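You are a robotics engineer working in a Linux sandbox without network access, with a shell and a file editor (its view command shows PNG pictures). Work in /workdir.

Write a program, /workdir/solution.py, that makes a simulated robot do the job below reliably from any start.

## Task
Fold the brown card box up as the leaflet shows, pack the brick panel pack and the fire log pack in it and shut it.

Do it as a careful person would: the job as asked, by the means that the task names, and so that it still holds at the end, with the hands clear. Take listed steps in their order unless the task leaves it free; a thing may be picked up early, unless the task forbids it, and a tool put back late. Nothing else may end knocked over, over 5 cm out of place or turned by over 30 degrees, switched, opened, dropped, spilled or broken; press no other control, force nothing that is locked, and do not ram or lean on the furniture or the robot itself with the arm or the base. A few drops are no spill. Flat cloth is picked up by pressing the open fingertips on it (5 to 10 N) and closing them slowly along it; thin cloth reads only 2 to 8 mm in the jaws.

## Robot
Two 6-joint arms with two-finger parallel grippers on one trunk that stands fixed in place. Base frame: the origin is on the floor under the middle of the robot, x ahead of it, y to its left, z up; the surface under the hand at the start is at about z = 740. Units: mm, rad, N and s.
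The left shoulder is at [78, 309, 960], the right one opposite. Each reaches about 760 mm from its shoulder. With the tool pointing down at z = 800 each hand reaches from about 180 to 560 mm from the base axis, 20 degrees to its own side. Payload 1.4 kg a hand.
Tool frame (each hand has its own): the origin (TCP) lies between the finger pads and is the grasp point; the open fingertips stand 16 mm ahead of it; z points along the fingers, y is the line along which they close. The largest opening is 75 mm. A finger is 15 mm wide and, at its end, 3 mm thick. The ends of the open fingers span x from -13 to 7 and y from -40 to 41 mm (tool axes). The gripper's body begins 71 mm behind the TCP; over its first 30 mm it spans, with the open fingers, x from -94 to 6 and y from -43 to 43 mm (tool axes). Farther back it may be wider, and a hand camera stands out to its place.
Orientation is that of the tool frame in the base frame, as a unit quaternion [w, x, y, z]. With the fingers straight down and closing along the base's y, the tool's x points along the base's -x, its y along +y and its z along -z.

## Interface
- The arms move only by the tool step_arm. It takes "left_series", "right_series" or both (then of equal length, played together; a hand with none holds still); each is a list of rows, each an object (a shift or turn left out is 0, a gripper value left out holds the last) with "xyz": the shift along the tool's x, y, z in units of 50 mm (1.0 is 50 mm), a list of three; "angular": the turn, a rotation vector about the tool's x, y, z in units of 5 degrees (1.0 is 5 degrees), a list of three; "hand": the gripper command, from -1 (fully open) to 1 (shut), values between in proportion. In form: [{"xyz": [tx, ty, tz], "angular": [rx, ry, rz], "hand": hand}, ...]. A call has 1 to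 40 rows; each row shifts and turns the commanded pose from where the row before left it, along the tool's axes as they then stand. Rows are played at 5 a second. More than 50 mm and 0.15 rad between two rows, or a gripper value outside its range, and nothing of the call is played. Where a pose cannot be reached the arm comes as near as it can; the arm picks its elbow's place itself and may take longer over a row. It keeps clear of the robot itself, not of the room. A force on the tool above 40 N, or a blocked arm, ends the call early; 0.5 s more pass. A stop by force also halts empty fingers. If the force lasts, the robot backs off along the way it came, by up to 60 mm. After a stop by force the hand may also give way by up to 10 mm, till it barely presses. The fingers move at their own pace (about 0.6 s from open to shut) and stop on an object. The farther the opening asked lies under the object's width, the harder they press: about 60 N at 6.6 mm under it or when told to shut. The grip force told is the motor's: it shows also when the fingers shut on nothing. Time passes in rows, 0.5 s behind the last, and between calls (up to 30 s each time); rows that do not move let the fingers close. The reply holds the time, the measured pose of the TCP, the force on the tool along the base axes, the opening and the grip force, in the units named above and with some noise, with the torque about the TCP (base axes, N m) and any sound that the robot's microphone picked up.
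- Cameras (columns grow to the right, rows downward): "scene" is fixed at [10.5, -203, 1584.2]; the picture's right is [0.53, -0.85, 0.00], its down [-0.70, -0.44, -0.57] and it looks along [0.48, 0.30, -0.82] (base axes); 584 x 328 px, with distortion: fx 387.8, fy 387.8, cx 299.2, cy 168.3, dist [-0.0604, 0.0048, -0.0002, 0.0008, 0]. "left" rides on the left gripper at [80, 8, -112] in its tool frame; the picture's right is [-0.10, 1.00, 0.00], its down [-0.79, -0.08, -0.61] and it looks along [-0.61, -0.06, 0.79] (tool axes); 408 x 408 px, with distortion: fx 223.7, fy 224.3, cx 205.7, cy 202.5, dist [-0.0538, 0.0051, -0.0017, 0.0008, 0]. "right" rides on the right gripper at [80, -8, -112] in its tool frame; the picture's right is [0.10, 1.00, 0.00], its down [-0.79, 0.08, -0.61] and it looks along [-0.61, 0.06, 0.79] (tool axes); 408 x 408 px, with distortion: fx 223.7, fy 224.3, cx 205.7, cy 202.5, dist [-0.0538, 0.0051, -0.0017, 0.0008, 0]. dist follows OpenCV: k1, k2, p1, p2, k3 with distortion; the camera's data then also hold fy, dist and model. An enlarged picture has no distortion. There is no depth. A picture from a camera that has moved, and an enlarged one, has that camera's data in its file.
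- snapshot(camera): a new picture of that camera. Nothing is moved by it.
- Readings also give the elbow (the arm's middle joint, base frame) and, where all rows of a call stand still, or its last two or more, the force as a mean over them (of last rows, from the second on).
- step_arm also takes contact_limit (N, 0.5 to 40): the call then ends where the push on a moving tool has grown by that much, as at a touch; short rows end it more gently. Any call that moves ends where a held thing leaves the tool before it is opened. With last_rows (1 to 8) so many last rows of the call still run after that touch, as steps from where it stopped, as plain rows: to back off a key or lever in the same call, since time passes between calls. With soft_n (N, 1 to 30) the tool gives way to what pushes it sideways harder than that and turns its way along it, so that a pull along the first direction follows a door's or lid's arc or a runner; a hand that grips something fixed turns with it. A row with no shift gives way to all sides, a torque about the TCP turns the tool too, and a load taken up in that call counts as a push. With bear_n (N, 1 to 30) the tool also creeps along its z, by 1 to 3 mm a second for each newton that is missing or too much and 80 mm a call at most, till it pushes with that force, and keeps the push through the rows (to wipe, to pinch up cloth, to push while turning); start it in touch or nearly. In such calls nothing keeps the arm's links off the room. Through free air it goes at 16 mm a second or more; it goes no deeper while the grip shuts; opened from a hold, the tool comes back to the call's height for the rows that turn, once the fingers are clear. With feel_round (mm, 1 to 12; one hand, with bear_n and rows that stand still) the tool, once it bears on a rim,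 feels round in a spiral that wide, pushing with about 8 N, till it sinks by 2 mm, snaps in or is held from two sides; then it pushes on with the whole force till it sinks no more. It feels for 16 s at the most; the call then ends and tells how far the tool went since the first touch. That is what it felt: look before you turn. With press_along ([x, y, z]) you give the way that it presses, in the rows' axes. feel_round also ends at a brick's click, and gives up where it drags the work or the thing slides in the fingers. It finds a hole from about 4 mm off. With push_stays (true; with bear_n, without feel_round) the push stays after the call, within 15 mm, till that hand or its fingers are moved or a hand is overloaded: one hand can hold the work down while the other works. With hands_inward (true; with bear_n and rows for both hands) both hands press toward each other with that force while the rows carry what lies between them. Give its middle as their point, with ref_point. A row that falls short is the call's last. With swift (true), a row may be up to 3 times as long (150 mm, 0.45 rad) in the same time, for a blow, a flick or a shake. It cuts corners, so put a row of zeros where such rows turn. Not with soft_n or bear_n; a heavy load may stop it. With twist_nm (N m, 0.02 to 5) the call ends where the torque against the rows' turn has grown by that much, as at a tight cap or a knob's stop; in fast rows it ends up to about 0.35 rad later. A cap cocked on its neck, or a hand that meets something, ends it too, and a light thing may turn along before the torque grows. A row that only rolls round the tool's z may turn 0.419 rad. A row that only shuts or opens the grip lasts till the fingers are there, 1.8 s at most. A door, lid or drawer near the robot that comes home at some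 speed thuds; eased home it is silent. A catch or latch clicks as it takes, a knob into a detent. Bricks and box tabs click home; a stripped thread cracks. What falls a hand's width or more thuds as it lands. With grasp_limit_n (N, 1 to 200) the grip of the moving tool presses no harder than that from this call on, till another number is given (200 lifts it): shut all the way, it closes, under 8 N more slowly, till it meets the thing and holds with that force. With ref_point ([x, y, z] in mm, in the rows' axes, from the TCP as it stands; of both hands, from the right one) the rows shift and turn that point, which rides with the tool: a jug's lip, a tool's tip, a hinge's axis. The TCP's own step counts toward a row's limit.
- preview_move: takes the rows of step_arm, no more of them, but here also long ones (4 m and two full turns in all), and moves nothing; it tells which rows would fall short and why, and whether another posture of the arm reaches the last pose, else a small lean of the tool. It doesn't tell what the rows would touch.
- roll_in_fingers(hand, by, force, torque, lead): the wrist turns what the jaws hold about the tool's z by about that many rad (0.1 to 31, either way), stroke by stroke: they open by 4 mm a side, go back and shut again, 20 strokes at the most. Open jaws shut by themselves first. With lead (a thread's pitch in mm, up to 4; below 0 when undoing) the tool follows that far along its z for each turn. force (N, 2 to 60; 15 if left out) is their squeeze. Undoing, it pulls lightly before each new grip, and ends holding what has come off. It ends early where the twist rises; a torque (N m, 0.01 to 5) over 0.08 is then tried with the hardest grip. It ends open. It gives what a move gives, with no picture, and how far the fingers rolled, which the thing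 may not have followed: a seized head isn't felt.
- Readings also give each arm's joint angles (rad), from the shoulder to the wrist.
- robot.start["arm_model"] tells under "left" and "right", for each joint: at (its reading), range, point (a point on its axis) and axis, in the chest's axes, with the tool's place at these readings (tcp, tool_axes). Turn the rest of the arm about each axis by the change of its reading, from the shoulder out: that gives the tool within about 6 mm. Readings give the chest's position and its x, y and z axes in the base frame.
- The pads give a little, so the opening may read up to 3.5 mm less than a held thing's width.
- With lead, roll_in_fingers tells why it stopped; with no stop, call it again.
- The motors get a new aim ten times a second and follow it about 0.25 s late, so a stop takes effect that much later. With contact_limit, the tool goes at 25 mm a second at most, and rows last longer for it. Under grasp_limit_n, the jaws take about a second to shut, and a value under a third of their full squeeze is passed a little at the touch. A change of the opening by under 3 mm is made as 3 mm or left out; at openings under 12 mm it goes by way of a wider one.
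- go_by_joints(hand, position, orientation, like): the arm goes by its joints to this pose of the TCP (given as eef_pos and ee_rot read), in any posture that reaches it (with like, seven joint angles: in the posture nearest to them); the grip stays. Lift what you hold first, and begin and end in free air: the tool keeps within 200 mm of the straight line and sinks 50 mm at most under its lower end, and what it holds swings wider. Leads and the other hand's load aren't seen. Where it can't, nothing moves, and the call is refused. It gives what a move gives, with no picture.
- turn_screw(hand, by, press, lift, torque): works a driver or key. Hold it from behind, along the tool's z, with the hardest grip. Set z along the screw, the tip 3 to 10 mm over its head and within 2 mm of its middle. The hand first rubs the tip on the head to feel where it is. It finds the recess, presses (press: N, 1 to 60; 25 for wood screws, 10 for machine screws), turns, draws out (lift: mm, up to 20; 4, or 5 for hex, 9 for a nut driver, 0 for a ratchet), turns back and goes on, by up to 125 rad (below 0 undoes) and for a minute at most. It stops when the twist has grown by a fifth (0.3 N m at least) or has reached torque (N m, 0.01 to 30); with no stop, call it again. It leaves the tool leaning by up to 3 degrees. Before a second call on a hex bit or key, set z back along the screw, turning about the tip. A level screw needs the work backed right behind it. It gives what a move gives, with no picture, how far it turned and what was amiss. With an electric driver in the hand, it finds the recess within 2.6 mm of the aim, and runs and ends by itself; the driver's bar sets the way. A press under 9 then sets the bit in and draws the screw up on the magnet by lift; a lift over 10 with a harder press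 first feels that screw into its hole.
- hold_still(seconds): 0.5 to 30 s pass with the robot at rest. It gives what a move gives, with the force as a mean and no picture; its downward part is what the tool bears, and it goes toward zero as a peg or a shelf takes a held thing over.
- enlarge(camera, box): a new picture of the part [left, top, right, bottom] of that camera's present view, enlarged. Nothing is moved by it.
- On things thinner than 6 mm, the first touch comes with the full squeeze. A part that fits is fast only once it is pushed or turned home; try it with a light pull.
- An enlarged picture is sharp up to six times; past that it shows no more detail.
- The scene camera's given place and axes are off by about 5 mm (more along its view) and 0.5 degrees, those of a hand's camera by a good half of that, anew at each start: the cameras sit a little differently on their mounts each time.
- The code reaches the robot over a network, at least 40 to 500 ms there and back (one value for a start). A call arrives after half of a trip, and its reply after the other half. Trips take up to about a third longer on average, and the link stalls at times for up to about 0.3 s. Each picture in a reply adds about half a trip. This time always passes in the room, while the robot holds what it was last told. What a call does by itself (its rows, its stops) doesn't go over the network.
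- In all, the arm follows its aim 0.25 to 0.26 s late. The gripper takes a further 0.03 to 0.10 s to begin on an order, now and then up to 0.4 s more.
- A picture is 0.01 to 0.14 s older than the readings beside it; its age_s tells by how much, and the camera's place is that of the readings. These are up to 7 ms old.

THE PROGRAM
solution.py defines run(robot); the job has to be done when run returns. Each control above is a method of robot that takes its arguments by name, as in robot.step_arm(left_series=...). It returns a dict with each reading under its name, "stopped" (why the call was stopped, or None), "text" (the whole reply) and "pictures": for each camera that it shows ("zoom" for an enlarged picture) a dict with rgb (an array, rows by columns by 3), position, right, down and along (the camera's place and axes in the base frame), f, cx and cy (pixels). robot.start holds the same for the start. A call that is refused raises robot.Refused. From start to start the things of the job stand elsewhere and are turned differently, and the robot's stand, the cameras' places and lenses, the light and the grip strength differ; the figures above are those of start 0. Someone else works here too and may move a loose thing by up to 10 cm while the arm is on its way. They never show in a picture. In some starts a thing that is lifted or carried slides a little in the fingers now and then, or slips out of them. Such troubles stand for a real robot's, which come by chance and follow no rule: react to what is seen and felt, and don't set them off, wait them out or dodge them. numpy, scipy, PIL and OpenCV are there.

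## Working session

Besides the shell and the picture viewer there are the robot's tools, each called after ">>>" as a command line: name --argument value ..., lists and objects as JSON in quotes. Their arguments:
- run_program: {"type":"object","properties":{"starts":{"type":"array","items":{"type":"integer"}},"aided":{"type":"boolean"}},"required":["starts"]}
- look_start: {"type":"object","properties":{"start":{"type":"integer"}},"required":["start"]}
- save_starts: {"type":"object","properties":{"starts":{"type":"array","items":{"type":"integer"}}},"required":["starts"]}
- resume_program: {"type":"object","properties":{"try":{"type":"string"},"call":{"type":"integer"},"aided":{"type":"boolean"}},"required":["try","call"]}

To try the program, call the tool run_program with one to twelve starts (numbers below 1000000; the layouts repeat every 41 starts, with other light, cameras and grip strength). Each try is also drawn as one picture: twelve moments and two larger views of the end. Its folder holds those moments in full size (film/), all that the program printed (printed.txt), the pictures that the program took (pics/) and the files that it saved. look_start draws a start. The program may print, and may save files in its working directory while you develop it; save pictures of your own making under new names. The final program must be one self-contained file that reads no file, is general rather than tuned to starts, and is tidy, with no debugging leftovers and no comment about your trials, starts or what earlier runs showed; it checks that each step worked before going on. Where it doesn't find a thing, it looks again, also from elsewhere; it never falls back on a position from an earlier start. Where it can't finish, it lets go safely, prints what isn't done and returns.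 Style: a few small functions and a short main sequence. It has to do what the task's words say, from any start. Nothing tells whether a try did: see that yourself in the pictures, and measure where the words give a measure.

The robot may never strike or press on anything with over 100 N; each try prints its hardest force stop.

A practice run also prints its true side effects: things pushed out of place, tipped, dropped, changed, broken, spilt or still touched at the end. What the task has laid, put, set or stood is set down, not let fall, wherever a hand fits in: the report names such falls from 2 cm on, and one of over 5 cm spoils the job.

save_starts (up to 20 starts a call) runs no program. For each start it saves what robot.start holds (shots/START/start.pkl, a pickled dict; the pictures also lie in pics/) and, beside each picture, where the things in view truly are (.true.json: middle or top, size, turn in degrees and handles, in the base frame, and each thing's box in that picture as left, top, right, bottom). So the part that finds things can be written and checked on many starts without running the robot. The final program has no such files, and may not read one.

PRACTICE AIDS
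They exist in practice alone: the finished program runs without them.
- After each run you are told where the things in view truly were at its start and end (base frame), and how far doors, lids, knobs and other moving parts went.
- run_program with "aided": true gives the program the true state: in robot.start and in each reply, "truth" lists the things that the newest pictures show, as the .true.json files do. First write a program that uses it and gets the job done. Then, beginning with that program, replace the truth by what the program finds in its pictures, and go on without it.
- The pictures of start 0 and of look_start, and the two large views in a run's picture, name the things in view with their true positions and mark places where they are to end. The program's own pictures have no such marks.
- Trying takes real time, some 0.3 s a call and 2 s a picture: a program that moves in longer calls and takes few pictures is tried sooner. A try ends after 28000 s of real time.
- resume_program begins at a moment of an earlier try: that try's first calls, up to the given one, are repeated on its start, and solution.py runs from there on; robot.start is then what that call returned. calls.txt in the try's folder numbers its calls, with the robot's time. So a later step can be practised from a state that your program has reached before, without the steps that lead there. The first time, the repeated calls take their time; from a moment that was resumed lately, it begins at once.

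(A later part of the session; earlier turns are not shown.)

```bash
cd /workdir; cat src/50_fold.py
```

```text
# ---------------------------------------------------------------- moving the box

def drag(cell, place, force=9):
    """Slide the flat blank to that place with both hands' fingers pressed on it."""
    start, grips = cell.place, {}
    count = int(max(np.linalg.norm((place - start)[:2]) / 10, abs(place[2] - start[2]) / 4)) + 2
    for arm in cell.arms:
        v = min(100, max(30, (cell.edge - 20 - start[1]) / cosd(start[2]))) if arm is cell.left else -110
        ends = []
        for cell.place in (place, start):
            ends.append(cell.turn @ within_reach(arm, cell.turn.T @ tool(0, 12 * arm.sign), vec(0, v, 0), vec(0, v, 85)))
        hold(arm, 0, v, cell.turn.T @ ends[1], 85, force)
        grips[arm] = (v, arm.meant()[1], ends[0])
    series = {arm: [] for arm in grips}
    for share in np.arange(1, count + 1) / count:
        cell.place = start + (place - start) * share
        for arm, (v, first, last) in grips.items():
            R = first @ rmat(rvec(first.T @ last) * share)
            p = cell.at(0, v, THICK - foremost(R, -UP)[2])
            series[arm] += arm.rows(arm.line([(p, R)], 50), force * (0.55 * unit(p - arm.meant()[0]) - UP))
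    cell.play(series, rest=2)
    cell.play({arm: arm.rows(arm.line([(arm.pose()[0] + UP * z, None) for z in (4, 12, 85)], 20)) for arm in grips})


def shift(cell, place):
    """Take the box by its right side wall and slide it to that place."""
    arm, p, places = cell.right, vec(0, -76.5, 30), np.linspace(cell.place, place, 13)

    def poses(R, offset=0):
        return [(placed([p + offset], at)[0], rz(at[2]) @ R) for at in places]

    leaning = [tool(-lean, -lean / 4) for lean in range(0, 40, 4)]
    R = next((R for R in leaning if arm.reaches(poses(R)) and arm.reaches(poses(R, vec(0, -12, 60))[::12])), leaning[-1])
    away(cell.left)
    go(arm, p - [0, 7, 0], R, 90, grip=60)
    arm.follow([(p, None, 0 * UP, 14)])
    if arm.clasp(25) > 0.8:
        arm.move(*poses(R), settle=True)
        cell.place = place
    arm.run([arm.goal], grip=36, rest=3)
    rise(arm, 90)


def bring(cell, place):
    """See to it that the box lies at that place [x, y, heading]."""
    for _ in range(4):
        if np.linalg.norm((cell.place - place)[:2]) < 15 and abs(cell.heading - place[2]) < 6:
            return
        (shift if cell.angles['right side'] > 60 else drag)(cell, place)
        look(cell)
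    raise Failed('the box could not be moved to its place')


# ---------------------------------------------------------------- folding

def sprung_back(angle):
    """Where a crease comes to rest after it was bent so far."""
    return max(0, 0.645 * (angle - 11))


def lift(arm, name, along, length, squeeze=11, force=3.8, tilt=0, enough=42):
    """Raise a flap that lies flat: the lowest corner of one open finger presses on its edge and swings it up."""
    cell = arm.cell
    hinge, out, _ = crease(name, cell.angles, along)
    ahead = np.cross(out, UP) * np.sign(np.cross(out, UP) @ cell.turn[0])       # along the crease, away from the robot

    def radial(angle):
        return out * cosd(angle) + UP * sind(angle)

    for tilt in range(tilt, 30, 2):
        R = rmat(np.cross(UP, 7 * out - tilt * ahead) * np.pi / 180) @ cell.turn.T @ DOWN
        R = rmat(np.cross(ahead, out) * np.radians(min(tilt, 8))) @ R
        if arm.reaches([(cell.at(*hinge + length * radial(a) - 20 * out + 16 * ahead), cell.turn @ R) for a in (0, 60)]):
            break
    edge = vec(*hinge[:2], 0.4) + out * length - foremost(R, -UP, (20 * np.sign(R[:, 1] @ out),))
    go(arm, edge + 7 * out + 5 * UP, R, 85, grip=40)
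    arm.follow([(edge + 7 * out, None, -UP * down) for down in (1, 5)], pace=3, rest=2)
    edge[2] = cell.local(arm.pose()[0])[2]
    for inward, down in ((4, 3), (2, 6), (squeeze, 6)):
        arm.follow([(edge, None, -out * inward - UP * down)], pace=2, rest=2)
    centre, angle = cell.local(arm.pose()[0]) - length * out, 0
    for _ in range(9):
        arm.follow([(edge + length * (radial(angle + 12) - out), None, force * radial(angle + 90) - squeeze * radial(angle))], pace=50)
        p = cell.local(arm.pose()[0]) - centre
        if np.hypot(p[2], p @ out) < length - 10:
            break
        before, angle = angle, max(angle, np.degrees(np.arctan2(p[2], p @ out)))
        force *= 1.15 if angle < before + 7 else 1
        if angle > enough:
            break
    cell.angles[name] = max(cell.angles[name], sprung_back(angle))
    p = cell.local(arm.pose()[0])
    arm.follow([(p, None, 0 * UP), (p + 18 * out + 12 * UP, None, 0 * UP)])


def swing(arm, name, along, radius, first, last, force=0):
    """Push a flap round its crease with the shut fingers, from the first angle to the last; tells the way of the push."""
    (hinge, flat, square), R, steps = crease(name, arm.cell.angles, along), arm.cell.turn.T @ arm.meant()[1], []
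    for a in np.linspace(first, last, int(abs(last - first) / 8) + 2):
        across = square * cosd(a) - flat * sind(a)
        p = hinge + (radius - 8 * ramp(a, 125, 80)) * (flat * cosd(a) + square * sind(a))
        steps.append((p - across * (THICK / 2 + foremost(R, across) @ across), R, across * force * min(1, abs(a - first) / 50)))
    arm.follow(steps)
    return across


def fold_flap(arm, name, along, length, leaning, lean, radius, last, seconds):
    """Lift a flap, get behind it and bend it so far beyond its place that it springs back to it.
    leaning(degrees) gives the tool's axes with the wrist leaning away from the crease."""
    cell = arm.cell
    hinge, flat, _ = crease(name, cell.angles, along)
    for _ in range(3):
        if cell.angles[name] < 14:
            lift(arm, name, along, length)
    behind = hinge + flat * (length + 11) + UP * 8
    go(arm, behind, within_reach(arm, leaning(lean), behind + UP * 65, hinge - flat * 35 + UP * 80), 75)
    arm.insist(swing(arm, name, along, radius, 12, last, 3), 3, 9)
    cell.wait(seconds)
    swing(arm, name, along, radius, last, last / 2)
    cell.angles[name] = sprung_back(last)
    rise(arm, 85)


def fold_side(cell, arm):
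    s = arm.sign
    hold(arm.other, 0, -32 * s, tool(-12, -14 * s))
    fold_flap(arm, arm.side + ' side', 0, 50.8, lambda lean: tool(0, lean * s), 20, 42, 150, 8)


def fold_wing(cell, arm):
    s = arm.sign
    hold(arm.other, 185, -40 * s, tool(-12, -17 * s), 85)
    fold_flap(arm, arm.side + ' wing', 182, 42.3, lambda lean: tool(0, lean * s), 14, 34, 154, 8)


def fold_tuck(cell):
    """The tuck is bent only part of the way, so that it later presses on the front wall and keeps the lid shut."""
    hold(cell.right, 150, 0, crosswise(0, -22), 85)
    fold_flap(cell.left, 'tuck', 0, 42.5, lambda lean: crosswise(0, lean), 20, 34, 100, 3)


def fold_ear(cell, arm, end):
    """Pinch an ear of a raised side and bend it in, while the other hand holds the box at its far end."""
    s, e, side, name = arm.sign, 1 if end == 'back' else -1, arm.side + ' side', f'{arm.side} {end} ear'

    def pose(lean, angle, tilt=85):
        R, t = panel_frames({side: tilt, name: angle})[name]
        x, z = vec(-e, 0, 0), vec(0, -s, 0)
        return R @ vec(90 * e, 106 * s, 1.4) + t, R @ np.c_[x, np.cross(z, x), z] @ ry(-lean)

    def reached(lean):
        return [a for a in range(0 if e > 0 else 35, 151, 5)
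                if arm.reaches([(cell.at(*pose(lean, b)[0]), cell.turn @ pose(lean, a)[1]) for b in (a, a if a > 50 else 0)])]

    lean = max((8, 12, 16) if e > 0 else (10, 5, 0), key=lambda lean: min(len(reached(lean)), 31 if e > 0 else 22))
    first, last = max(min(reached(lean), default=0), cell.angles[name]), max(reached(lean), default=0)
    if e > 0:
        hold(arm.other, max(-103, cell.near + 18 - cell.origin[0]), -45 * s, tool(-17, -25 * s, 90 * s), 90, 12)
    else:
        hold(arm.other, 135, -25 * s, tool(-10, -20 * s, 30 * s), 90, 12)
    go(arm, pose(lean, cell.angles[name], cell.angles[side])[0] + vec(0, 5 * s, 0), pose(lean, first)[1], 75, grip=66)
    arm.follow([(*pose(lean, first), 0 * UP, 10)], pace=8)
    if arm.clasp(20) > 0.8:
        arm.follow([(*pose(lean, a), 0 * UP) for a in np.linspace(first, last, 15)[1:]], pace=20)
        cell.wait(8)
        arm.follow([(*pose(lean, a, 86), 0 * UP) for a in np.linspace(last, last * 0.6, 5)[1:]], pace=20)
        cell.angles[name] = sprung_back(last)
    arm.run([arm.goal], grip=30, rest=2)
    rise(arm, 85)


def hold_floor(cell):
    hold(cell.left, 6, 32, crosswise(0, 24), 85)


def lift_front(cell):
    hold_floor(cell)
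    lift(cell.right, 'front', 0, 106, squeeze=6, force=1.5, tilt=8, enough=50)
    rise(cell.right, 110)


def far_finger(u, z, lean, opening=0, force=0, way=0):
    """The step that puts the right hand's finger that is nearer to the lid at (u, z)."""
    return (vec(u - opening / 2 * cosd(lean), 12, z - opening / 2 * sind(lean)), crosswise(-8 * ramp(u, -40, -120), -lean),
            force * vec(cosd(way), 0, sind(way)), opening)


def raise_front(arm):
    """Push the lifted front wall up and tip its top and inner wall over."""
    go(arm, *far_finger(-185, 35, 20)[:2], 110)
    arc = [far_finger(-67 - 106 * cosd(a), 106 * sind(a) - 16, 20, 62 * (a > 55), 1.5, 90 - a) for a in (15, 25, 35, 45, 55, 60, 70, 80, 90)]
    for steps in ([far_finger(-185, 8, 20)] + arc[:5], arc[5:],
                  [far_finger(-48, 88, 20, 62, 3, -20), far_finger(-33, 78, 20, 62, 3.5, -45), far_finger(-24, 68, 24, 62, 4, -70)]):
        arm.follow(steps)


def raise_curled_front(arm):
    """The same for a wall that was rolled over before and has sprung back: the near finger pushes it up."""
    def near_finger(angle, gap, lean, opening, force=0):
        u, z = -64 - 40 * cosd(angle) - gap, 40 * sind(angle)
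        return far_finger(u + opening * cosd(lean), z + opening * sind(lean), lean, opening, force, 90 - angle)

    front = arm.cell.angles['front']
    go(arm, *near_finger(front, 24, 40, 75)[:2], 110, grip=75)
    for angle, lean, opening in zip(np.linspace(front, 90, 4), (40, 40, 40, 36), (75, 75, 66, 54)):
        arm.follow([near_finger(angle, 2, lean, opening, 2.5)])
    arm.follow([far_finger(-24, 57, 24, 46, 4, -45)], rest=2)


def roll_front(cell):
    """Raise the front wall and curl its top and inner wall over the ears, till the open jaws straddle them."""
    arm = cell.right
    hold_floor(cell)
    (raise_curled_front if cell.angles['top'] + cell.angles['inner'] > 45 else raise_front)(arm)
    cell.angles.update(front=90, top=90, inner=90)
    for angle, lean, force in ((-8, 24, 4), (8, 22, 6), (24, 19, 7), (40, 16, 7), (52, 13, 7), (60, 11, 5)):
        u, z = -57 + 31 * cosd(angle), 53 - 31 * sind(angle)
        for more in (0, 2, 4, 6)[:1 if angle < 30 else 4]:
            arm.follow([far_finger(u, z, lean, (u + 71) / cosd(lean), force + more, -80 if angle < 30 else -108)], rest=2)
            if (arm.pose()[0] - arm.meant()[0])[2] < 9:
                break
    arm.follow([far_finger(u, z, lean, 32, 1, -90)], rest=2)


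def astride(lean, depth, gap, force):
    """The step that takes the front wall so deep between the right hand's jaws, with a gap before the far finger."""
    opening = (9.5 + depth * sind(lean) + gap) / cosd(lean)
    p = vec(-65.4, 12, 53.6) + opening / 2 * vec(cosd(lean), 0, -sind(lean)) - depth * vec(sind(lean), 0, cosd(lean))
    return p, crosswise(0, lean) @ ry(-5), -force * UP, opening


def lock_front(cell):
    """Rock the hand so that it lifts the inner wall's tabs over the floor to just short of their slots;
    then squeeze the double wall and stroke it down till the tabs click home."""
    arm, clicks = cell.right, cell.clicks
    away(cell.left)
    for lean in (19, 21, 23, 23):
        arm.follow([astride(turn, 35, 16, 2.5) for turn in (0, lean / 2, lean)], rest=2)
        depth = min(33, (53.6 - cell.local(arm.pose()[0])[2] - arm.grip / 2 * sind(lean)) / cosd(lean))
        for turn, force in ((lean, 4), (lean / 2, 3), (0, 2)):
            cell.play({arm: arm.rows_through([astride(turn, depth, 4, force)], 4)}, rest=3, grasp_limit_n=16)
        if cell.clicks > clicks or arm.clasp(12) < 11.5:
            break
    for lean, force in ((0, 6), (5, 8), (10, 8), (15, 8), (19, 8)):
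        if cell.clicks == clicks:
            cell.play({arm: arm.rows_through([(*astride(lean, depth, 0, force)[:3], 0)], 4)}, rest=3, grasp_limit_n=10)
    arm.run([arm.goal], push=-UP, rest=2)
    arm.run([], grip=44, rest=3)
    rise(arm, 80)


def fold_front(cell):
    roll_front(cell)
    lock_front(cell)


def level_front(cell):
    arm, p = cell.right, vec(-57.5, 0, 55)
    away(cell.left)
    go(arm, p + 6 * UP, crosswise(0, 0, 90), 75)
    for force in (2, 12, 20, 26):
        arm.follow([(p - 2 * UP, None, -UP * force)], pace=3, rest=2)
    arm.follow([(p, None, -10 * UP), (p, None, 0 * UP), (p + 12 * UP, None, 0 * UP)])


def press_ear(cell, arm):
    """Bend a back ear all the way in, now that the front wall holds its side: the back wall would jam under its tip."""
    s, name = arm.sign, arm.side + ' back ear'
    hold(arm.other, 100, -45 * s, tool(-10, -17 * s), 85)
    go(arm, vec(105, 52 * s, 37), tool(-4, 20 * s), 85)
    arm.insist(swing(arm, name, 112 * s, 42, 55, 147, 1.5), 1.5, 4)
    cell.wait(8)
    swing(arm, name, 112 * s, 42, 147, 80)
    cell.angles[name] = sprung_back(147)
    rise(arm, 85)


# ---------------------------------------------------------------- shutting

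def steady(cell):
    """The right hand presses on the front wall, leaning out of the lid's way."""
    R = crosswise(-14, -44)
    p = vec(-60.5, 0, 53.6) - foremost(R, -UP) * [1, 0, 1]
    go(cell.right, p + 6 * UP, R, 80)
    cell.right.follow([(p, None, -UP * force) for force in (1, 5, 10)], pace=4)


def raise_lid(cell):
    """Pinch the tuck and lift the lid by it, so that the back wall's crease gives and a finger fits under the lid."""
    arm, bend = cell.left, cell.angles['tuck']

    def tuck(angle, along=16):
        back, turn = 0.92 * angle, min(angle + bend, 114)
        p = vec(64, 0, 1.4) + sum(r * vec(cosd(a), 0, sind(a)) for r, a in ((51, back), (118, angle), (along, turn)))
        return p, ry(90 - turn) @ crosswise(-26), vec(cosd(angle), 0, sind(angle)) * min(1.5, angle / 10)

    steady(cell)
    go(arm, *tuck(0, 55)[:2], 90, grip=28)
    arm.follow([tuck(0, 18)], pace=8)
    arm.clasp(20)
    arm.follow([tuck(angle) for angle in (5, 12, 22, 32, 42, 52, 62, 70)])
    cell.wait(5)
    arm.follow([(*tuck(angle)[:2], 0 * UP) for angle in (60, 50, 40, 32)])
    arm.run([arm.goal], grip=30, rest=2)
    arm.follow([(*tuck(32, 65)[:2], 0 * UP)])
    cell.angles['back'] = 26


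def on_lid(back, lid, along, force, lean=33, opening=68):
    """The step that puts the leading finger of the open left hand on the outside of the lid."""
    inward, ahead = vec(-sind(back + lid), 0, cosd(back + lid)), vec(-cosd(lean), 0, sind(lean))
    p = vec(64 + 51 * cosd(back) + along * cosd(back + lid), 0, 1.4 + 51 * sind(back) + along * sind(back + lid)) - inward * 1.4
    return p - ahead * (opening / 2 + (3 if ahead @ inward > 0 else 0)), crosswise(0, lean), inward * force, opening


def on_tuck(slope, bend, force, gap=0):
    """The step that puts the right hand's fingers on the outside of the tuck, with the back wall upright."""
    R, inward = crosswise(-14, -38), vec(-sind(slope + bend), 0, cosd(slope + bend))
    p = vec(66 + 118 * cosd(slope) + 27 * cosd(slope + bend), 0, 52.2 + 118 * sind(slope) + 27 * sind(slope + bend))
    return p - inward * (1.4 + gap + foremost(R, inward) @ inward), R, inward * force


def shut_lid(cell):
    """The left hand swings the lid over and down; the right one bends the tuck in behind the front wall."""
    left, right = cell.arms
    steady(cell)
    go(left, vec(290, 0, 32), crosswise(0, 33), 135, grip=68)
    for steps in ([(18, 2, 112, 0), (28, 4, 100, 0.5)], [(42, 7, 88, 1), (56, 11, 76, 1)], [(70, 17, 65, 1.5), (82, 25, 62, 2)],
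                  [(89, 35, 61, 2)], [(90, 46, 60, 2)], [(90, 56, 60, 2)]):
        left.follow([on_lid(*step) for step in steps], pace=8, rest=2)
    cell.angles.update(back=90, lid=60)
    right.follow([(vec(-66, 0, 58), None, 0 * UP), (vec(-100, 0, 66), None, 0 * UP), (vec(-100, 0, 105), on_tuck(0, 0, 0)[1], 0 * UP)])
    left.follow([on_lid(90, 64, 60, 2)], pace=8, rest=2)
    right.follow([on_tuck(154, 58, 0, gap=12)])
    right.settle()
    for slope, bend, force, counter in ((154, 62, 0.5, 0), (154, 78, 1.5, 0.5), (154, 92, 2.5, 1.5), (155, 105, 3.5, 2.5), (161, 104, 3.5, 2.5)):
        p, R, push, _ = on_lid(90, slope - 90, 60, 1.5, 33 - (slope - 154) * 0.8)
        cell.play({left: left.rows_through([(p, R, push - [counter, 0, 0])], 4),
                   right: right.rows_through([on_tuck(slope, bend, force)], 4)}, rest=2)
    left.follow([on_lid(90, 77, 60, 3, 23)], pace=4, rest=2)
    right.follow([(vec(-70, 0, 64), None, 0 * UP), (vec(-100, 0, 70), None, 0 * UP)], pace=6)
    away(right)
    left.follow([on_lid(90, 90, 62, 3, 15)], pace=4, rest=2)
    left.follow([on_lid(90, 90, 62, 4.5, 15)], rest=25)
    cell.angles.update(lid=90, tuck=88)
    left.follow([on_lid(90, 90, 62, 0, 15), (vec(45, 0, 80), None, 0 * UP), (vec(80, 0, 160), None, 0 * UP)], pace=5)
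```

```bash
cd /workdir; cat src/90_main.py; cat dev/harness.py; cat sm.sh mv.sh lgs.sh drys.sh dry.sh
```

```text
# ---------------------------------------------------------------- the job

def fold(cell, place, least, action, *arguments):
    """Do the action with the box at that place, till a look shows the panels folded at least so far (name: angle)."""
    for _ in range(5):
        try:
            bring(cell, cell.places[place])
            action(cell, *arguments)
        except Failed as trouble:
            print(trouble)
            let_go(cell)
        look(cell, least)
        if all(cell.angles[name] >= angle for name, angle in least.items()):
            return
    raise Failed(f'the {" and ".join(least)} would not stay folded')


def choose_places(cell):
    """Where the box is to lie [x, y, heading] for each part of the work: on the table, within reach, clear of things."""
    x, y = max(372, cell.near + 70), min(30, cell.edge - 292)
    tall = cell.obstacles[(cell.obstacles[:, 2] > TABLE + 110) & (cell.obstacles[:, 1] > y - 300)]
    cell.places = {'sides': vec(max(390, cell.near + 105), cell.middle, 0),
                   'front': vec(np.clip(tall[:, 0].min(initial=999) - 135, 330, x), y, 90),
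                   'wings': vec(max(310, cell.near + 25), np.clip(cell.edge - 242, 0, 100), 0),
                   'tuck': vec(x, y, 90), 'lid': vec(x, max(y, -70), 90)}


def set_out(cell):
    """Find everything, slide the packs aside and the blank to where both hands can work on it."""
    calibrate(cell)
    post(cell.left, 320, 260, 0, 20)
    cell.edge = table_end(peer(cell.left), grid((430, 300), 200, 2))[1]
    views = survey(cell)
    cell.near = table_end(views[-1], grid((280, -350), 90, 2).transpose(1, 0, 2)[::-1])[0]
    cell.middle = float(np.clip(cell.edge - 260, 0, 75))
    for name in PACKS:
        find_pack(cell, name, views)
    away(cell.left)
    cell.obstacles = map_obstacles(cell, views + overview(cell))
    choose_places(cell)
    away(cell.left)
    for name, aside in zip(sorted(PACKS, key=lambda name: cell.packs[name][0] + cell.packs[name][1]), (410, 310)):
        park(cell, name, cell.places['front'][1] - aside)
    look(cell)
    bring(cell, cell.places['sides'])
    calibrate(cell)


def fold_up(cell):
    """The leaflet's steps 2 to 6."""
    left, right = cell.arms
    for arm in (right, left):
        fold(cell, 'sides', {arm.side + ' side': 60}, fold_side, arm)
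    for arm, end in ((left, 'back'), (right, 'back'), (right, 'front'), (left, 'front')):
        fold(cell, 'sides', {f'{arm.side} {end} ear': 50}, fold_ear, arm, end)
    fold(cell, 'front', {'front': 10}, lift_front)
    fold(cell, 'front', {'front': 76, 'top': 60, 'inner': 70}, fold_front)
    fold(cell, 'front', {'front': 76}, level_front)
    cell.angles.update({'left side': 89, 'right side': 89, 'front': 90, 'top': 90, 'inner': 90})
    for arm in (right, left):
        fold(cell, 'wings', {arm.side + ' back ear': 80}, press_ear, arm)
    for arm in (right, left):
        fold(cell, 'wings', {arm.side + ' wing': 72}, fold_wing, arm)
    fold(cell, 'tuck', {'tuck': 40}, fold_tuck)


def fill(cell):
    for name in sorted(PACKS, key=lambda name: -cell.packs[name][1]):
        pack(cell, name, 27 if name == 'brick panel pack' else -29)


def shut(cell):
    fold(cell, 'lid', {'back': 14}, raise_lid)
    fold(cell, 'lid', {'back': 80, 'lid': 80}, shut_lid)


def run(robot):
    cell = Cell(robot)
    steps = {'setting out': set_out, 'folding the box': fold_up, 'packing': fill, 'shutting the lid': shut}
    try:
        for name, step in list(steps.items()):
            step(cell)
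            del steps[name]
        print('The box is folded, packed and shut.')
    except Failed as trouble:
        let_go(cell)
        print(f'Not done: {", ".join(steps)} ({trouble}).')
import pickle, os, sys, time, copy
np.set_printoptions(suppress=True, precision=1, linewidth=220)
LOG=open('log.txt','w') if '/runs/' in os.getcwd() else sys.stdout
def log(*a): print(*a,file=LOG,flush=True)
_print=print
def print(*a,**k):
    if 'file' in k: return _print(*a,**k)
    log('!!',*a)
    if LOG is not sys.stdout: _print(*[str(x)[:150] for x in a])
LONG={'front wall':'front','wall top':'top','inner wall':'inner','back wall':'back','lid flap':'tuck','left lid wing':'left wing','right lid wing':'right wing'}
def short(n): return ''.join(w[0] for w in n.split()).upper() if ' ' in n else n
def true_state(T):
    b=T.get('brown card box'); ang={LONG.get(n[15:],n[15:]):t['now'] for n,t in T.items() if n.startswith('brown card box ') and 'now' in t}
    return b and vec(*b['centre'][:2],(b['yaw']+90+180)%360-180),ang,{n:vec(*T[n]['centre'][:2],T[n]['yaw']) for n in PACKS if n in T}
def tru(T):
    p,ang,_=true_state(T)
    if p is None: return ''
    t=T['brown card box']['tilt']
    return f"box({p[0]:.0f},{p[1]:.0f};{p[2]:.0f}{' tilt%s'%t if t else ''}) "+' '.join(f'{short(n)}={a:.0f}' for n,a in sorted(ang.items()) if abs(a)>0.6)
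class Spy:
    def __init__(s,robot): s._r=robot; s.start=robot.start; s.Refused=robot.Refused; s.n=0; s.cell=None; s.T={}; s.take(robot.start); s.calls=open('moves.txt','w') if LOG is not sys.stdout else None
    def take(s,r): s.T.update({t['name']:t for t in r.get('truth') or []})
    def __getattr__(s,name):
        def f(**kw):
            r=getattr(s._r,name)(**kw); s.n+=1; c=s.cell; s.take(r)
            ex=' | '.join(l for l in r['text'].split('\n') if not l.startswith(('left_','right_','chest','time','left joints','right joints','taken')))
            if name not in('snapshot','enlarge') and c is not None and s.calls:
                c.last=r; fr=sys._getframe(1); names=[]
                while fr: names.append(fr.f_code.co_name); fr=fr.f_back
                names=[n for n in names[:-4] if n not in('experiment','play','run','g','follow','move','fold','fold_up')]
                o=f"#{s.n} {r['time']:.0f}s {'<'.join(names[:3])}"
                for a in c.arms:
                    if a.side+'_series' in kw:
                        p,R=a.pose(); o+=f" {a.side[0].upper()}{c.local(p)} e{(p-a.meant()[0])@c.turn} w{r[a.side+'_gripper_width']}"
                o=re.sub(r' +',' ',o).replace('[ ','[').replace(' ]',']')
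                _print(o,tru(s.T),*[f"{n[0]}{s.T[n]['centre']}{s.T[n]['yaw']:.0f}/{s.T[n]['tilt']}" for n in PACKS if n in s.T and set(names)&{'park','pack'}],ex,file=s.calls,flush=True)
                if (ex or r['stopped']) and 'left the tool' not in ex: log(' ',o,ex[:200])
            return r
        return f
def freeze(c):
    d={k:v for k,v in c.__dict__.items() if k not in('robot','left','right','arms','last','sessions')}
    return d,[{k:v for k,v in a.__dict__.items() if k!='cell'} for a in c.arms]
def checkpoint(c,name):
    if FAKE(c): return
    pickle.dump((c.robot.n,freeze(c),{k:v for k,v in c.last.items() if k!='pictures'},c.robot.T),open(f'ck_{name}.pkl','wb')); log(f'== checkpoint {name} call {c.robot.n}',f"{c.last['time']:.0f}s")
def melt(state):
    d,arms=state; c=Cell.__new__(Cell); c.__dict__.update(copy.deepcopy(d)); c.sessions=[]; c.arms=[]
    for a in arms: A=Arm.__new__(Arm); A.__dict__.update(a); A.cell=c; c.arms.append(A)
    c.left,c.right=c.arms=tuple(c.arms); c.__dict__.setdefault('near',200)
    if 'lengthwise' in d and 'places' not in d: choose_places(c)
    return c
def thaw(robot,path):
    n,state,last,T=pickle.load(open(path,'rb')); c=melt(state); c.robot=robot; c.last=last
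    if robot is not None: robot.n=n; robot.T={**T,**robot.T}
    return c
FAKE=lambda c:'Fake' in type(c.robot._r).__name__
def note(c,s): log(' >',s,f"#{c.robot.n}",tru(c.robot.T))
def run(robot):
    spy=Spy(robot); c=thaw(spy,CK) if CK else Cell(spy); spy.cell=c
    try: experiment(c)
    except Exception:
        import traceback; log(traceback.format_exc()[-(120 if 'Failed: ' in traceback.format_exc()[-120:] else 700):])
        if not FAKE(c): note(c,'end'); let_go(c)
# ---- vision records
NREC=[0]
def record(c,func,views,args):
    NREC[0]+=1; vs=[dict(side=v.arm and v.arm.side,joints=v.joints,pose=v.pose,hidden=np.packbits(v.hidden),pic=v.pic) for v in views]
    pickle.dump((func,vs,args,freeze(c),c.robot.T),open(f'v{NREC[0]:03d}_{func}.pkl','wb')); return f'v{NREC[0]}'
def load(path):
    func,vs,args,state,T=pickle.load(open(path,'rb')); c=melt(state); views=[]
    for d in vs:
        v=View.__new__(View); v.pic,v.pose,v.joints=d['pic'],d['pose'],d['joints']; v.arm=d['side'] and getattr(c,d['side'])
        h,w=v.pic['rgb'].shape[:2]; v.hidden=np.unpackbits(d['hidden'])[:h*w].reshape(h,w); v.measure(c.white,d['side'] or 'scene'); views.append(v)
    return c,views,args,T
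REAL={n:globals()[n] for n in('locate_box','locate_pack','table_end','map_obstacles','solve_calibration','fit_flat')}
def box_error(c,T,names):
    p,ang,_=true_state(T)
    if p is None: return f'{c.place} '+' '.join(f'{short(n)}={c.angles[n]:.0f}' for n in names)
    return f"d{np.r_[-c.local(vec(*p[:2],TABLE))[:2],c.heading-p[2]]} "+' '.join(f'{short(n)}={c.angles[n]:.0f}/{ang.get(n,-99):.0f}' for n in names)
def rod(c): return vec(*c.robot.T['brass tie rod']['centre'][:2])
def locate_box(c,views,names=(),**kw):
    if FAKE(c):
        if not getattr(c,'found',0): c.place=true_state(c.robot.T)[0]; c.found=1
        return 1
    tag=record(c,'box',views,(list(names),kw)); r=REAL['locate_box'](c,views,names,**kw); log('   box',tag,f'{r:.2f}',box_error(c,c.robot.T,names))
    if 'box' in AID: c.place,ang,_=true_state(c.robot.T); c.angles.update(ang); return 1
    return r
def locate_pack(c,views,name,centre,reach):
    t=true_state(c.robot.T)[2].get(name)
    if FAKE(c): c.packs.setdefault(name,t); return True
    tag=record(c,'pack',views,(name,centre,reach)); r=REAL['locate_pack'](c,views,name,centre,reach); p=c.packs.get(name)
    log('   pack',tag,name[:4],r,f'{c.seen:.2f}',p if t is None or not r else f'{t} d{np.r_[p[:2]-t[:2],(p[2]-t[2]+90)%180-90]}')
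    if 'pack' in AID and t is not None: c.packs[name]=t; return np.abs(t[:2]-centre[:2]).max()<=reach
    return r
def table_end(view,P):
    c=view.arm.cell
    if FAKE(c): return vec(max(190,rod(c)[0]-330),rod(c)[1]+531)
    tag=record(c,'edge',[view],()); r=REAL['table_end'](view,P); log('   edge',tag,r); return r
def fake_obstacles(r):
    P=[block(np.arange(-25,26,5),np.arange(-25,26,5),range(5,45,10)),block((-8,0,8),(-8,0,8),range(5,190,10))]
    for x,y in ((-23,-111),(41,-109),(105,-112),(98,2),(70,-271),(-22,-433)): P.append(block(np.arange(-16,17,8)+x,np.arange(-36,37,8)+y,range(5,70,10)))
    P.append(block(np.arange(-35,130,10),np.arange(-370,-170,10),(5,15)))
    return np.vstack(P)+vec(*r,TABLE)
def map_obstacles(c,views):
    if FAKE(c): return fake_obstacles(rod(c))
    tag=record(c,'map',views,()); r=REAL['map_obstacles'](c,views); log('   map',tag,len(r),'brass tie rod' in c.robot.T and rod(c))
    if 'map' in AID: c.edge=rod(c)[1]+531; c.middle=float(np.clip(c.edge-260,0,75)); return fake_obstacles(rod(c))
    return r
def fit_flat(c,view): return 1 if FAKE(c) else REAL['fit_flat'](c,view)
def solve_calibration(c,sessions):
    if FAKE(c): return 0
    global PLACE_SPREAD
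    if 'box' in AID: PLACE_SPREAD=(0.3,0.3,0.3)
    tag=record(c,'calib',[v for v,_ in sessions[-1][1]],[(p,[(v.arm.side,v.joints,f) for v,f in l]) for p,l in sessions])
    r=REAL['solve_calibration'](c,sessions); log('   calib',tag,len(sessions[-1][1]),f'{r:.2f}',box_error(c,c.robot.T,())); return r
COUNT=[0]
def staged(f):
    def g(c,*a):
        COUNT[0]+=1
        if COUNT[0]<=getattr(c,'done',0): return
        if COUNT[0]>STOP: raise SystemError('stop')
        f(c,*a); c.done=COUNT[0]; checkpoint(c,COUNT[0])
    return g
def noted(f):
    def g(c,*a,**k):
        try: return f(c,*a,**k)
        finally: note(getattr(c,'cell',c),f.__name__+' '+' '.join(getattr(x,'side',x) for x in a if isinstance(x,(str,Arm))))
    return g
for n in('set_out','fold','pack'): globals()[n]=staged(globals()[n])
for n in('lift','fold_side','fold_wing','fold_tuck','fold_ear','lift_front','roll_front','lock_front','level_front','press_ear','raise_lid','shut_lid','drag','shift','slide_pack','put_in','calibrate','survey'): globals()[n]=noted(globals()[n])
TRIES=[0]
_look=look
def look(c,names=()):
    _look(c,names)
    if isinstance(names,dict) and not all(c.angles[n]>=a for n,a in names.items()):
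        TRIES[0]+=1
        if TRIES[0]>int(os.environ.get('RETRY',RETRY)): raise SystemError('retry')
def experiment(c):
    try:
        set_out(c); fold_up(c); fill(c); shut(c); note(c,'DONE')
    except SystemError: log('stopped')
#!/bin/bash
# sm.sh run-number: what went wrong, per start
for d in /workdir/runs/$1_start*; do r=$(basename $d); python3 - $d <<'PY'
import sys,re,collections
L=open(sys.argv[1]+'/log.txt').read().split('\n'); n=collections.Counter(); bad=[]
for l in L:
    m=re.match(r' > (.*?) #(\d+)',l)
    if m: n[m.group(1).strip()]+=1; at=m.group(2)
    if l.startswith('!!') or 'Failed:' in l or 'Error' in l: bad.append(f'#{at} '+l[:110])
    if ' False ' in l: bad.append(f'#{at} '+' '.join(l.split()[:5]))
    if re.match(r'  #\d+',l) and 'click' not in l: bad.append(re.sub(r' \w+=-?\d+','',l)[:230])
rep={k:v for k,v in n.items() if v>{'calibrate':2,'shift':3}.get(k,1)}
end=[l for l in L if l.startswith((' > DONE',' > end'))]
print(sys.argv[1][14:],re.sub(r' (LFE|RFE|LS|RS|LBE|RBE|front|inner)=(8[5-9]|9[0-5])','',end[0]) if end else 'NO END','\n   repeats',rep,*['\n   '+b for b in bad[:8]])
PY
done
#!/bin/bash
# mv.sh run pattern [keep-regex]: calls, with only the angles that match
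d=$(ls -d /workdir/runs/$1 /workdir/runs/$1_* 2>/dev/null | head -1)
grep -E "$2" $d/moves.txt | python3 -c "
import sys,re
keep=sys.argv[1]
for l in sys.stdin:
    l=re.sub(r' (\w+)=-?\d+',lambda m:m.group(0) if re.fullmatch(keep,m.group(1)) else '',l.rstrip()); l=re.sub(r' \d+s ([a-z_]+)\S*',r' \1',l,count=1); print(l[:200])" "${3:-.*}"
#!/bin/bash
# lgs.sh run: compact log; only angles that changed since the last note
./lg.sh $1 | python3 -c "
import sys,re
last={}
for l in sys.stdin:
    l=l.rstrip()
    if l.startswith(' >') or l.startswith(' #'):
        d=dict(re.findall(r' (\w+)=(-?\d+)',l)); h=re.sub(r' \w+=-?\d+','',l)
        ch=[f'{k}={d.get(k,0)}' for k in sorted({*d,*last}) if abs(int(d.get(k,0))-int(last.get(k,0)))>2]
        for k in {*d,*last}:
            if abs(int(d.get(k,0))-int(last.get(k,0)))>2: last[k]=d.get(k,0)
        l=h[:230]+' '+' '.join(ch)
    l=l.replace('== checkpoint','ck').replace('. ',' ').replace('.]',']')
    print(l.strip(),end=' |\n' if l.startswith('ck') else '; ')
print()"
#!/bin/bash
cd /workdir; printf '%s\n' "$@" | xargs -P2 -I{} sh -c 'S={} ./dry.sh > /tmp/dry_{}.txt'
for s in "$@"; do echo "-- $s"; grep '^ >\|^!!\|^Failed\|Error' /tmp/dry_$s.txt | sed -E "s/'left-[a-z]* back ear': [6-9],? ?//; s/'[a-z]*-J6': [89],? ?//g; s/'left-tuck': 0, 'left-right wing': 7//" | grep -v '[^E] {}$' | awk '!s[$0]++' | cut -c1-200 | head -12; done
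#!/bin/bash
cd /workdir; export OMP_NUM_THREADS=1 OPENBLAS_NUM_THREADS=1; cat solution.py dev/fake.py > /tmp/dry_$$.py; python3 /tmp/dry_$$.py | sed -E 's/\[ +/[/g; s/ +/ /g; s/ \]/]/g'; rm /tmp/dry_$$.py
```

```bash
cd /workdir; ls runs | tail -8; cat runs/073_start4*/log.txt | cut -c1-260 | tail -50; cat dev/fake.py
```

```text
071_start6
072_start6
073_start10
073_start17
073_start4
073_start5
073_start7
073_start9
   box v1 0.79 d[-7.4  0.1 -3.5] 
   calib v2 10 0.59 d[ 4.5 -1.6 -0.2] 
 > calibrate  #58 box(333,20;-15) 
   edge v3 [230. 266. 740.]
 > survey  #73 box(333,20;-15) 
   edge v4 [ 190. -440.  740.]
   pack v5 bric True 0.65 [ 416. -205.  -81.] d[ 4. -7.  1.]
   pack v6 fire True 0.60 [ 683. -135. -118.] d[ 8.5 -8.   2. ]
   map v7 27186 [ 505. -259.]
   pack v8 bric True 0.46 [ 416. -205.  -81.] d[ 4.  -4.5 -3. ]
 > slide_pack brick panel pack #90 box(333,20;-15) 
   pack v9 bric True 0.68 [ 323. -431. -122.] d[ 4.  -5.2 -1. ]
   pack v10 fire True 0.46 [ 683. -135. -118.] d[ 3.5 -4.   0.5]
 > slide_pack fire log pack #99 box(333,20;-15) 
!! the right arm cannot reach [ 692. -139.  769.]
   pack v11 fire True 0.71 [ 683. -135. -118.] d[ 4.  -5.5  2. ]
 > slide_pack fire log pack #108 box(333,20;-15) 
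!! there is no way to fetch the fire log pack
   pack v12 fire False 0.06 [ 687.  -140.5   64. ]
 > survey  #130 box(333,20;-15) 
   pack v13 fire True 0.58 [ 683. -135. -118.] d[10.  -8.2  0.5]
   pack v14 fire True 0.44 [ 683. -135. -118.] d[ 3.5 -3.8  6. ]
 > slide_pack fire log pack #147 box(295,48;-25) 
   pack v15 fire True 0.39 [ 323. -326. -161.] d[ 4.  -3.8  3.8]
   box v16 0.88 d[ 5.  -0.1 -0.7] 
  #168 317s hold<drag<bring R[0.4 -112. 5.6] e[0.4 -2. 2.2] w0.0 right hand out of reach, approached as far as the arm can: row 2 (row 2: the arm would meet the robot's body; short by 3.0 mm and 0.0 rad)
 > drag  #168 box(295,48;-25) 
    raise Failed('a move was stopped: ' + (stop or 'out of reach'))
<run_path>.Failed: a move was stopped: out of reach

 > end #168 box(295,48;-25) 
_rows=Arm.rows
def rows_(self,goals,push=None):
    self.__dict__.setdefault('_t',[]).extend(goals); return _rows(self,goals,push)
Arm.rows=rows_; Arm.trace=property(lambda s:s.__dict__.setdefault('_t',[])); Arm.learn=lambda s:None
class Fake:
    class Refused(Exception): pass
    def __init__(s,start,cell=None):
        s.start=start; s.r={k:v for k,v in (cell.last if cell else start).items() if k!='pictures'}; s.r['text']=''; s.r['stopped']=None
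        s.arms={k:Arm(None,k,start) for k in('left','right')}
        s.aim={k:(getattr(cell,k).aim.copy() if cell else a.rest.copy()) for k,a in s.arms.items()}
        for a in s.arms.values(): a.truly=a.fk
    def step_arm(s,**kw):
        r=dict(s.r); c=s.spy.cell; s.g={k:r[k+'_gripper_width'] for k in s.arms}
        for A in c.arms:
            if not hasattr(A,'now'): A.now=A.goal
        n=max(len(kw.get(k+'_series') or []) for k in s.arms)
        G={A.side:A.trace[:] for A in c.arms}
        for i in range(max(map(len,G.values()))):
            for A in c.arms:
                if i<len(G[A.side]): A.now=G[A.side][i]
                s.g[A.side]=A.grip
            clearance(s)
        for A in c.arms: A.trace.clear()
        for k,a in s.arms.items():
            rows=kw.get(k+'_series') or []
            assert len(rows)<=40
            q=np.array(r[k+'_joint angles'])
            for row in rows:
                p,R=a.fk(s.aim[k])[:2]; p=p-R@TIP; d=np.array(row.get('xyz',[0,0,0]))*50; w=np.radians(np.array(row.get('angular',[0,0,0]))*5)
                assert np.linalg.norm(d)<=50 and np.linalg.norm(w)<=0.15,(d,w)
                p,R=p+R@d,R@rmat(w); s.aim[k],m=a.ik(p+R@TIP,R,s.aim[k],0)
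                if m>1: log('FAKE miss',k,m)
                q[JOINTS]=getattr(c,k).goal
                if 'hand' in row: r[k+'_gripper_width']=round((1-row['hand'])*37.5,1)
            r[k+'_joint angles']=list(q)
        r['time']+=0.5+0.2*max(len(kw.get(k+'_series') or []) for k in s.arms); s.r=r
        return r
    def hold_still(s,**kw): return s.r
    def go_by_joints(s,**kw): return s.r
    def snapshot(s,camera): return dict(s.r,pictures={camera:s.start['pictures'][camera]})
    def enlarge(s,camera,box): return dict(s.r,pictures={'zoom':s.start['pictures'][camera]})
from scipy.spatial import cKDTree
def cloud(opening):
    rng=np.random.default_rng(0); P=[]
    for S in hand_solids(opening)+[block((60,108),(-30,30),(-112,-160)),block((-20,80),(-8,8),(-140,-160))]:
        for i in range(len(S)):
            for j in range(i): P.append(np.linspace(S[i],S[j],int(np.linalg.norm(S[i]-S[j])/7)+2))
    return np.vstack(P)
_cl={}
def body(a,q,g):
    g=int(round(g/5)*5)
    if g not in _cl: _cl[g]=cloud(g)
    p,R,pts,_=a.truly(q); H=_cl[g]@R.T+p
    links=np.vstack([np.linspace(pts[i],pts[i+1],12) for i in (1,2,3)]+[np.linspace(pts[4],p+R@vec(-44,0,-150),5)])
    return H,_cl[g],links
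def guard(H,L,s):
    own=np.vstack([L[:12],np.linspace(vec(60,300*s,830),vec(60,300*s,960),6)])
    return min(np.hypot(np.maximum(H[:,0]-148,0),np.maximum(H[:,2]-828,0)).min()-32,cKDTree(own).query(H)[0].min()-90)
def boxcloud(c):
    P=[];N=[]
    for n,(R,t) in panel_frames(c.angles).items():
        o=np.array(PANELS[n][3],float); E=np.vstack([np.linspace(a,b,int(np.linalg.norm(a-b)/4)+2) for a,b in zip(o,np.roll(o,-1,0))]); E=np.vstack([E,(E+E.mean(0))/2])
        P.append((np.c_[E,np.full(len(E),1.4)]@R.T+t)@c.turn.T+c.origin); N+=[n]*len(E)
    return np.vstack(P),N
RODS={0:(555,-309),1:(455,-209),2:(555,-359),3:(505,-309),4:(505,-259),5:(555,-309),6:(505,-309),7:(505,-259),8:(555,-309),9:(455,-209),10:(555,-209),11:(555,-359),12:(505,-209),13:(555,-159),14:(555,-259),15:(505,-309),16:(505,-159),17:(605,-359),18:(505,-259),19:(455,-209)}
_n=int(re.search(r'start(\d+)',CK).group(1)) if CK else int(os.environ.get('S',0))
WORST={}; ROD=vec(*RODS[_n])
REC=[]
def clearance(f):
    c=f.spy.cell
    if not getattr(c,'found',0) and not CK or os.environ.get('QUICK'): return
    if 'shift' in [x.function for x in __import__('inspect').stack(0)] and f.g['right']<5: return
    B={a.side:body(a,a.now,f.g[a.side]) for a in c.arms}; os.environ.get('REC') and REC.append((B,boxcloud(c)[0]))
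    (H1,_,L1),(H2,_,L2)=B.values(); t1,t2=cKDTree(H1),cKDTree(H2)
    d={'hands':min(t1.query(H2)[0].min(),t1.query(L2)[0].min()-36,t2.query(L1)[0].min()-36,cKDTree(L1).query(L2)[0].min()-72)}
    P,N=boxcloud(c); T=cKDTree(P)
    for k,(H,loc,L) in B.items():
        hi=loc[:,2]<-55; dd,ii=T.query(H[hi]); j=dd.argmin(); d[f'{k}{"cam" if loc[hi][j,0]>20 else ""}-{N[ii[j]]}']=dd[j]
        fi=(loc[:,2]>=-55)&(loc[:,2]<-14); dd,ii=T.query(H[fi]); j=dd.argmin(); d[f'{k}finger-{N[ii[j]]}']=dd[j]+7
        d[k+'-table']=H[hi,2].min()-TABLE
        d[k+'-guard']=guard(H,L,1 if k=='left' else -1)+10
        rod=np.linspace(vec(*ROD,745),vec(*ROD,926),20); t=cKDTree(rod); d[k+'-rod']=min(t.query(H)[0].min()-8,t.query(L)[0].min()-44)
    for a in c.arms: d[a.side+'-J6']=np.degrees(np.minimum(a.now-a.limits[:,0],a.limits[:,1]-a.now)).min()+5
    d['box-rod']=np.abs(P[:,:2]-ROD).max(1).min()-28
    for k,v in d.items():
        if v<WORST.get(k,999): WORST[k]=v; WHERE[k]=(c.right if 'right-' in k or k=='hands' else c.left).truly((c.right if 'right-' in k or k=='hands' else c.left).now)[0],[x.function for x in __import__('inspect').stack(0)][4:9]
WHERE={}
def best_hold(c,other,since,us,vs,lx=range(-30,31,10),ly=range(-40,41,10),rolls=range(-90,91,30),top=4):
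    w='left' if other.side=='right' else 'right'; rec=REC[since:]
    tH=cKDTree(np.vstack([b[w][0][::3] for b,_ in rec])); tL=cKDTree(np.vstack([b[w][2] for b,_ in rec])); tB=cKDTree(np.vstack([p for _,p in rec[::5]])); out=[]
    nominal=rz(90*round(c.heading/90)).T
    for u in us:
      for v in vs:
        for a in [(x,y,r) for x in lx for y in ly for r in rolls]:
            R=c.turn@nominal@tool(*a); p=c.at(u,v,3); H=_cl[0][::5]@R.T+p; hi=_cl[0][::5,2]<-25
            d=(tH.query(H,distance_upper_bound=70)[0].min(),tB.query(H[hi],distance_upper_bound=40)[0].min())
            out.append((min(d[0],60,2*d[1])-0.15*np.hypot(*a[:2])-0.02*abs(a[2]),u,v,a,d))
    out.sort(key=lambda o:-o[0]); n=0
    for sc,u,v,a,d in out:
        R=c.turn@nominal@tool(*a); p=c.at(u,v,3)
        if not other.reaches([(p,R),(p+UP*90,R)]): continue
        q=other.ik(p,R,other.rest)[0]; H,_,L=body(other,q,0)
        dl=min(tL.query(H)[0].min()-36,tH.query(L)[0].min()-36,tL.query(L)[0].min()-72); foot=guard(H,L,other.sign)
        if dl<20 or foot<8: continue
        log('   HOLD',other.side,u,v,a,np.round(d),round(dl),round(foot)); n+=1
        if n>=top: break
_note=note
def note(c,s):
    w={k:int(v) for k,v in WORST.items() if v<(25 if k=='hands' else 4 if 'finger' in k else 10) and ('finger' not in k or os.environ.get('FING'))}; WORST.clear()
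    if w or s.startswith('DONE'): log('  >',s,w,*[WHERE[k] for k in w if 'rod' in k or k=='hands' or 'guard' in k])
_Spy=Spy
class Spy(_Spy):
    def __init__(s,r): super().__init__(r); r.spy=s
import json,glob
_st=pickle.load(open(f'/workdir/shots/{_n}/start.pkl','rb'))
_st['truth']=[t for f in glob.glob(f'/workdir/shots/{_n}/pics/*.true.json') for t in json.load(open(f))['things']]+[dict(name='brass tie rod',centre=[*ROD,836])]
Arm.clasp=(lambda old:lambda s,f:(old(s,f),{12:45}.get(f,3))[1])(Arm.clasp)
_put=put_in
def put_in(c,name,v): _put(c,name,v); c.packs[name]=np.r_[c.at(3,v,0)[:2],c.heading]
os.chdir('/tmp'); run(Fake(_st,thaw(None,CK) if CK else None))
```

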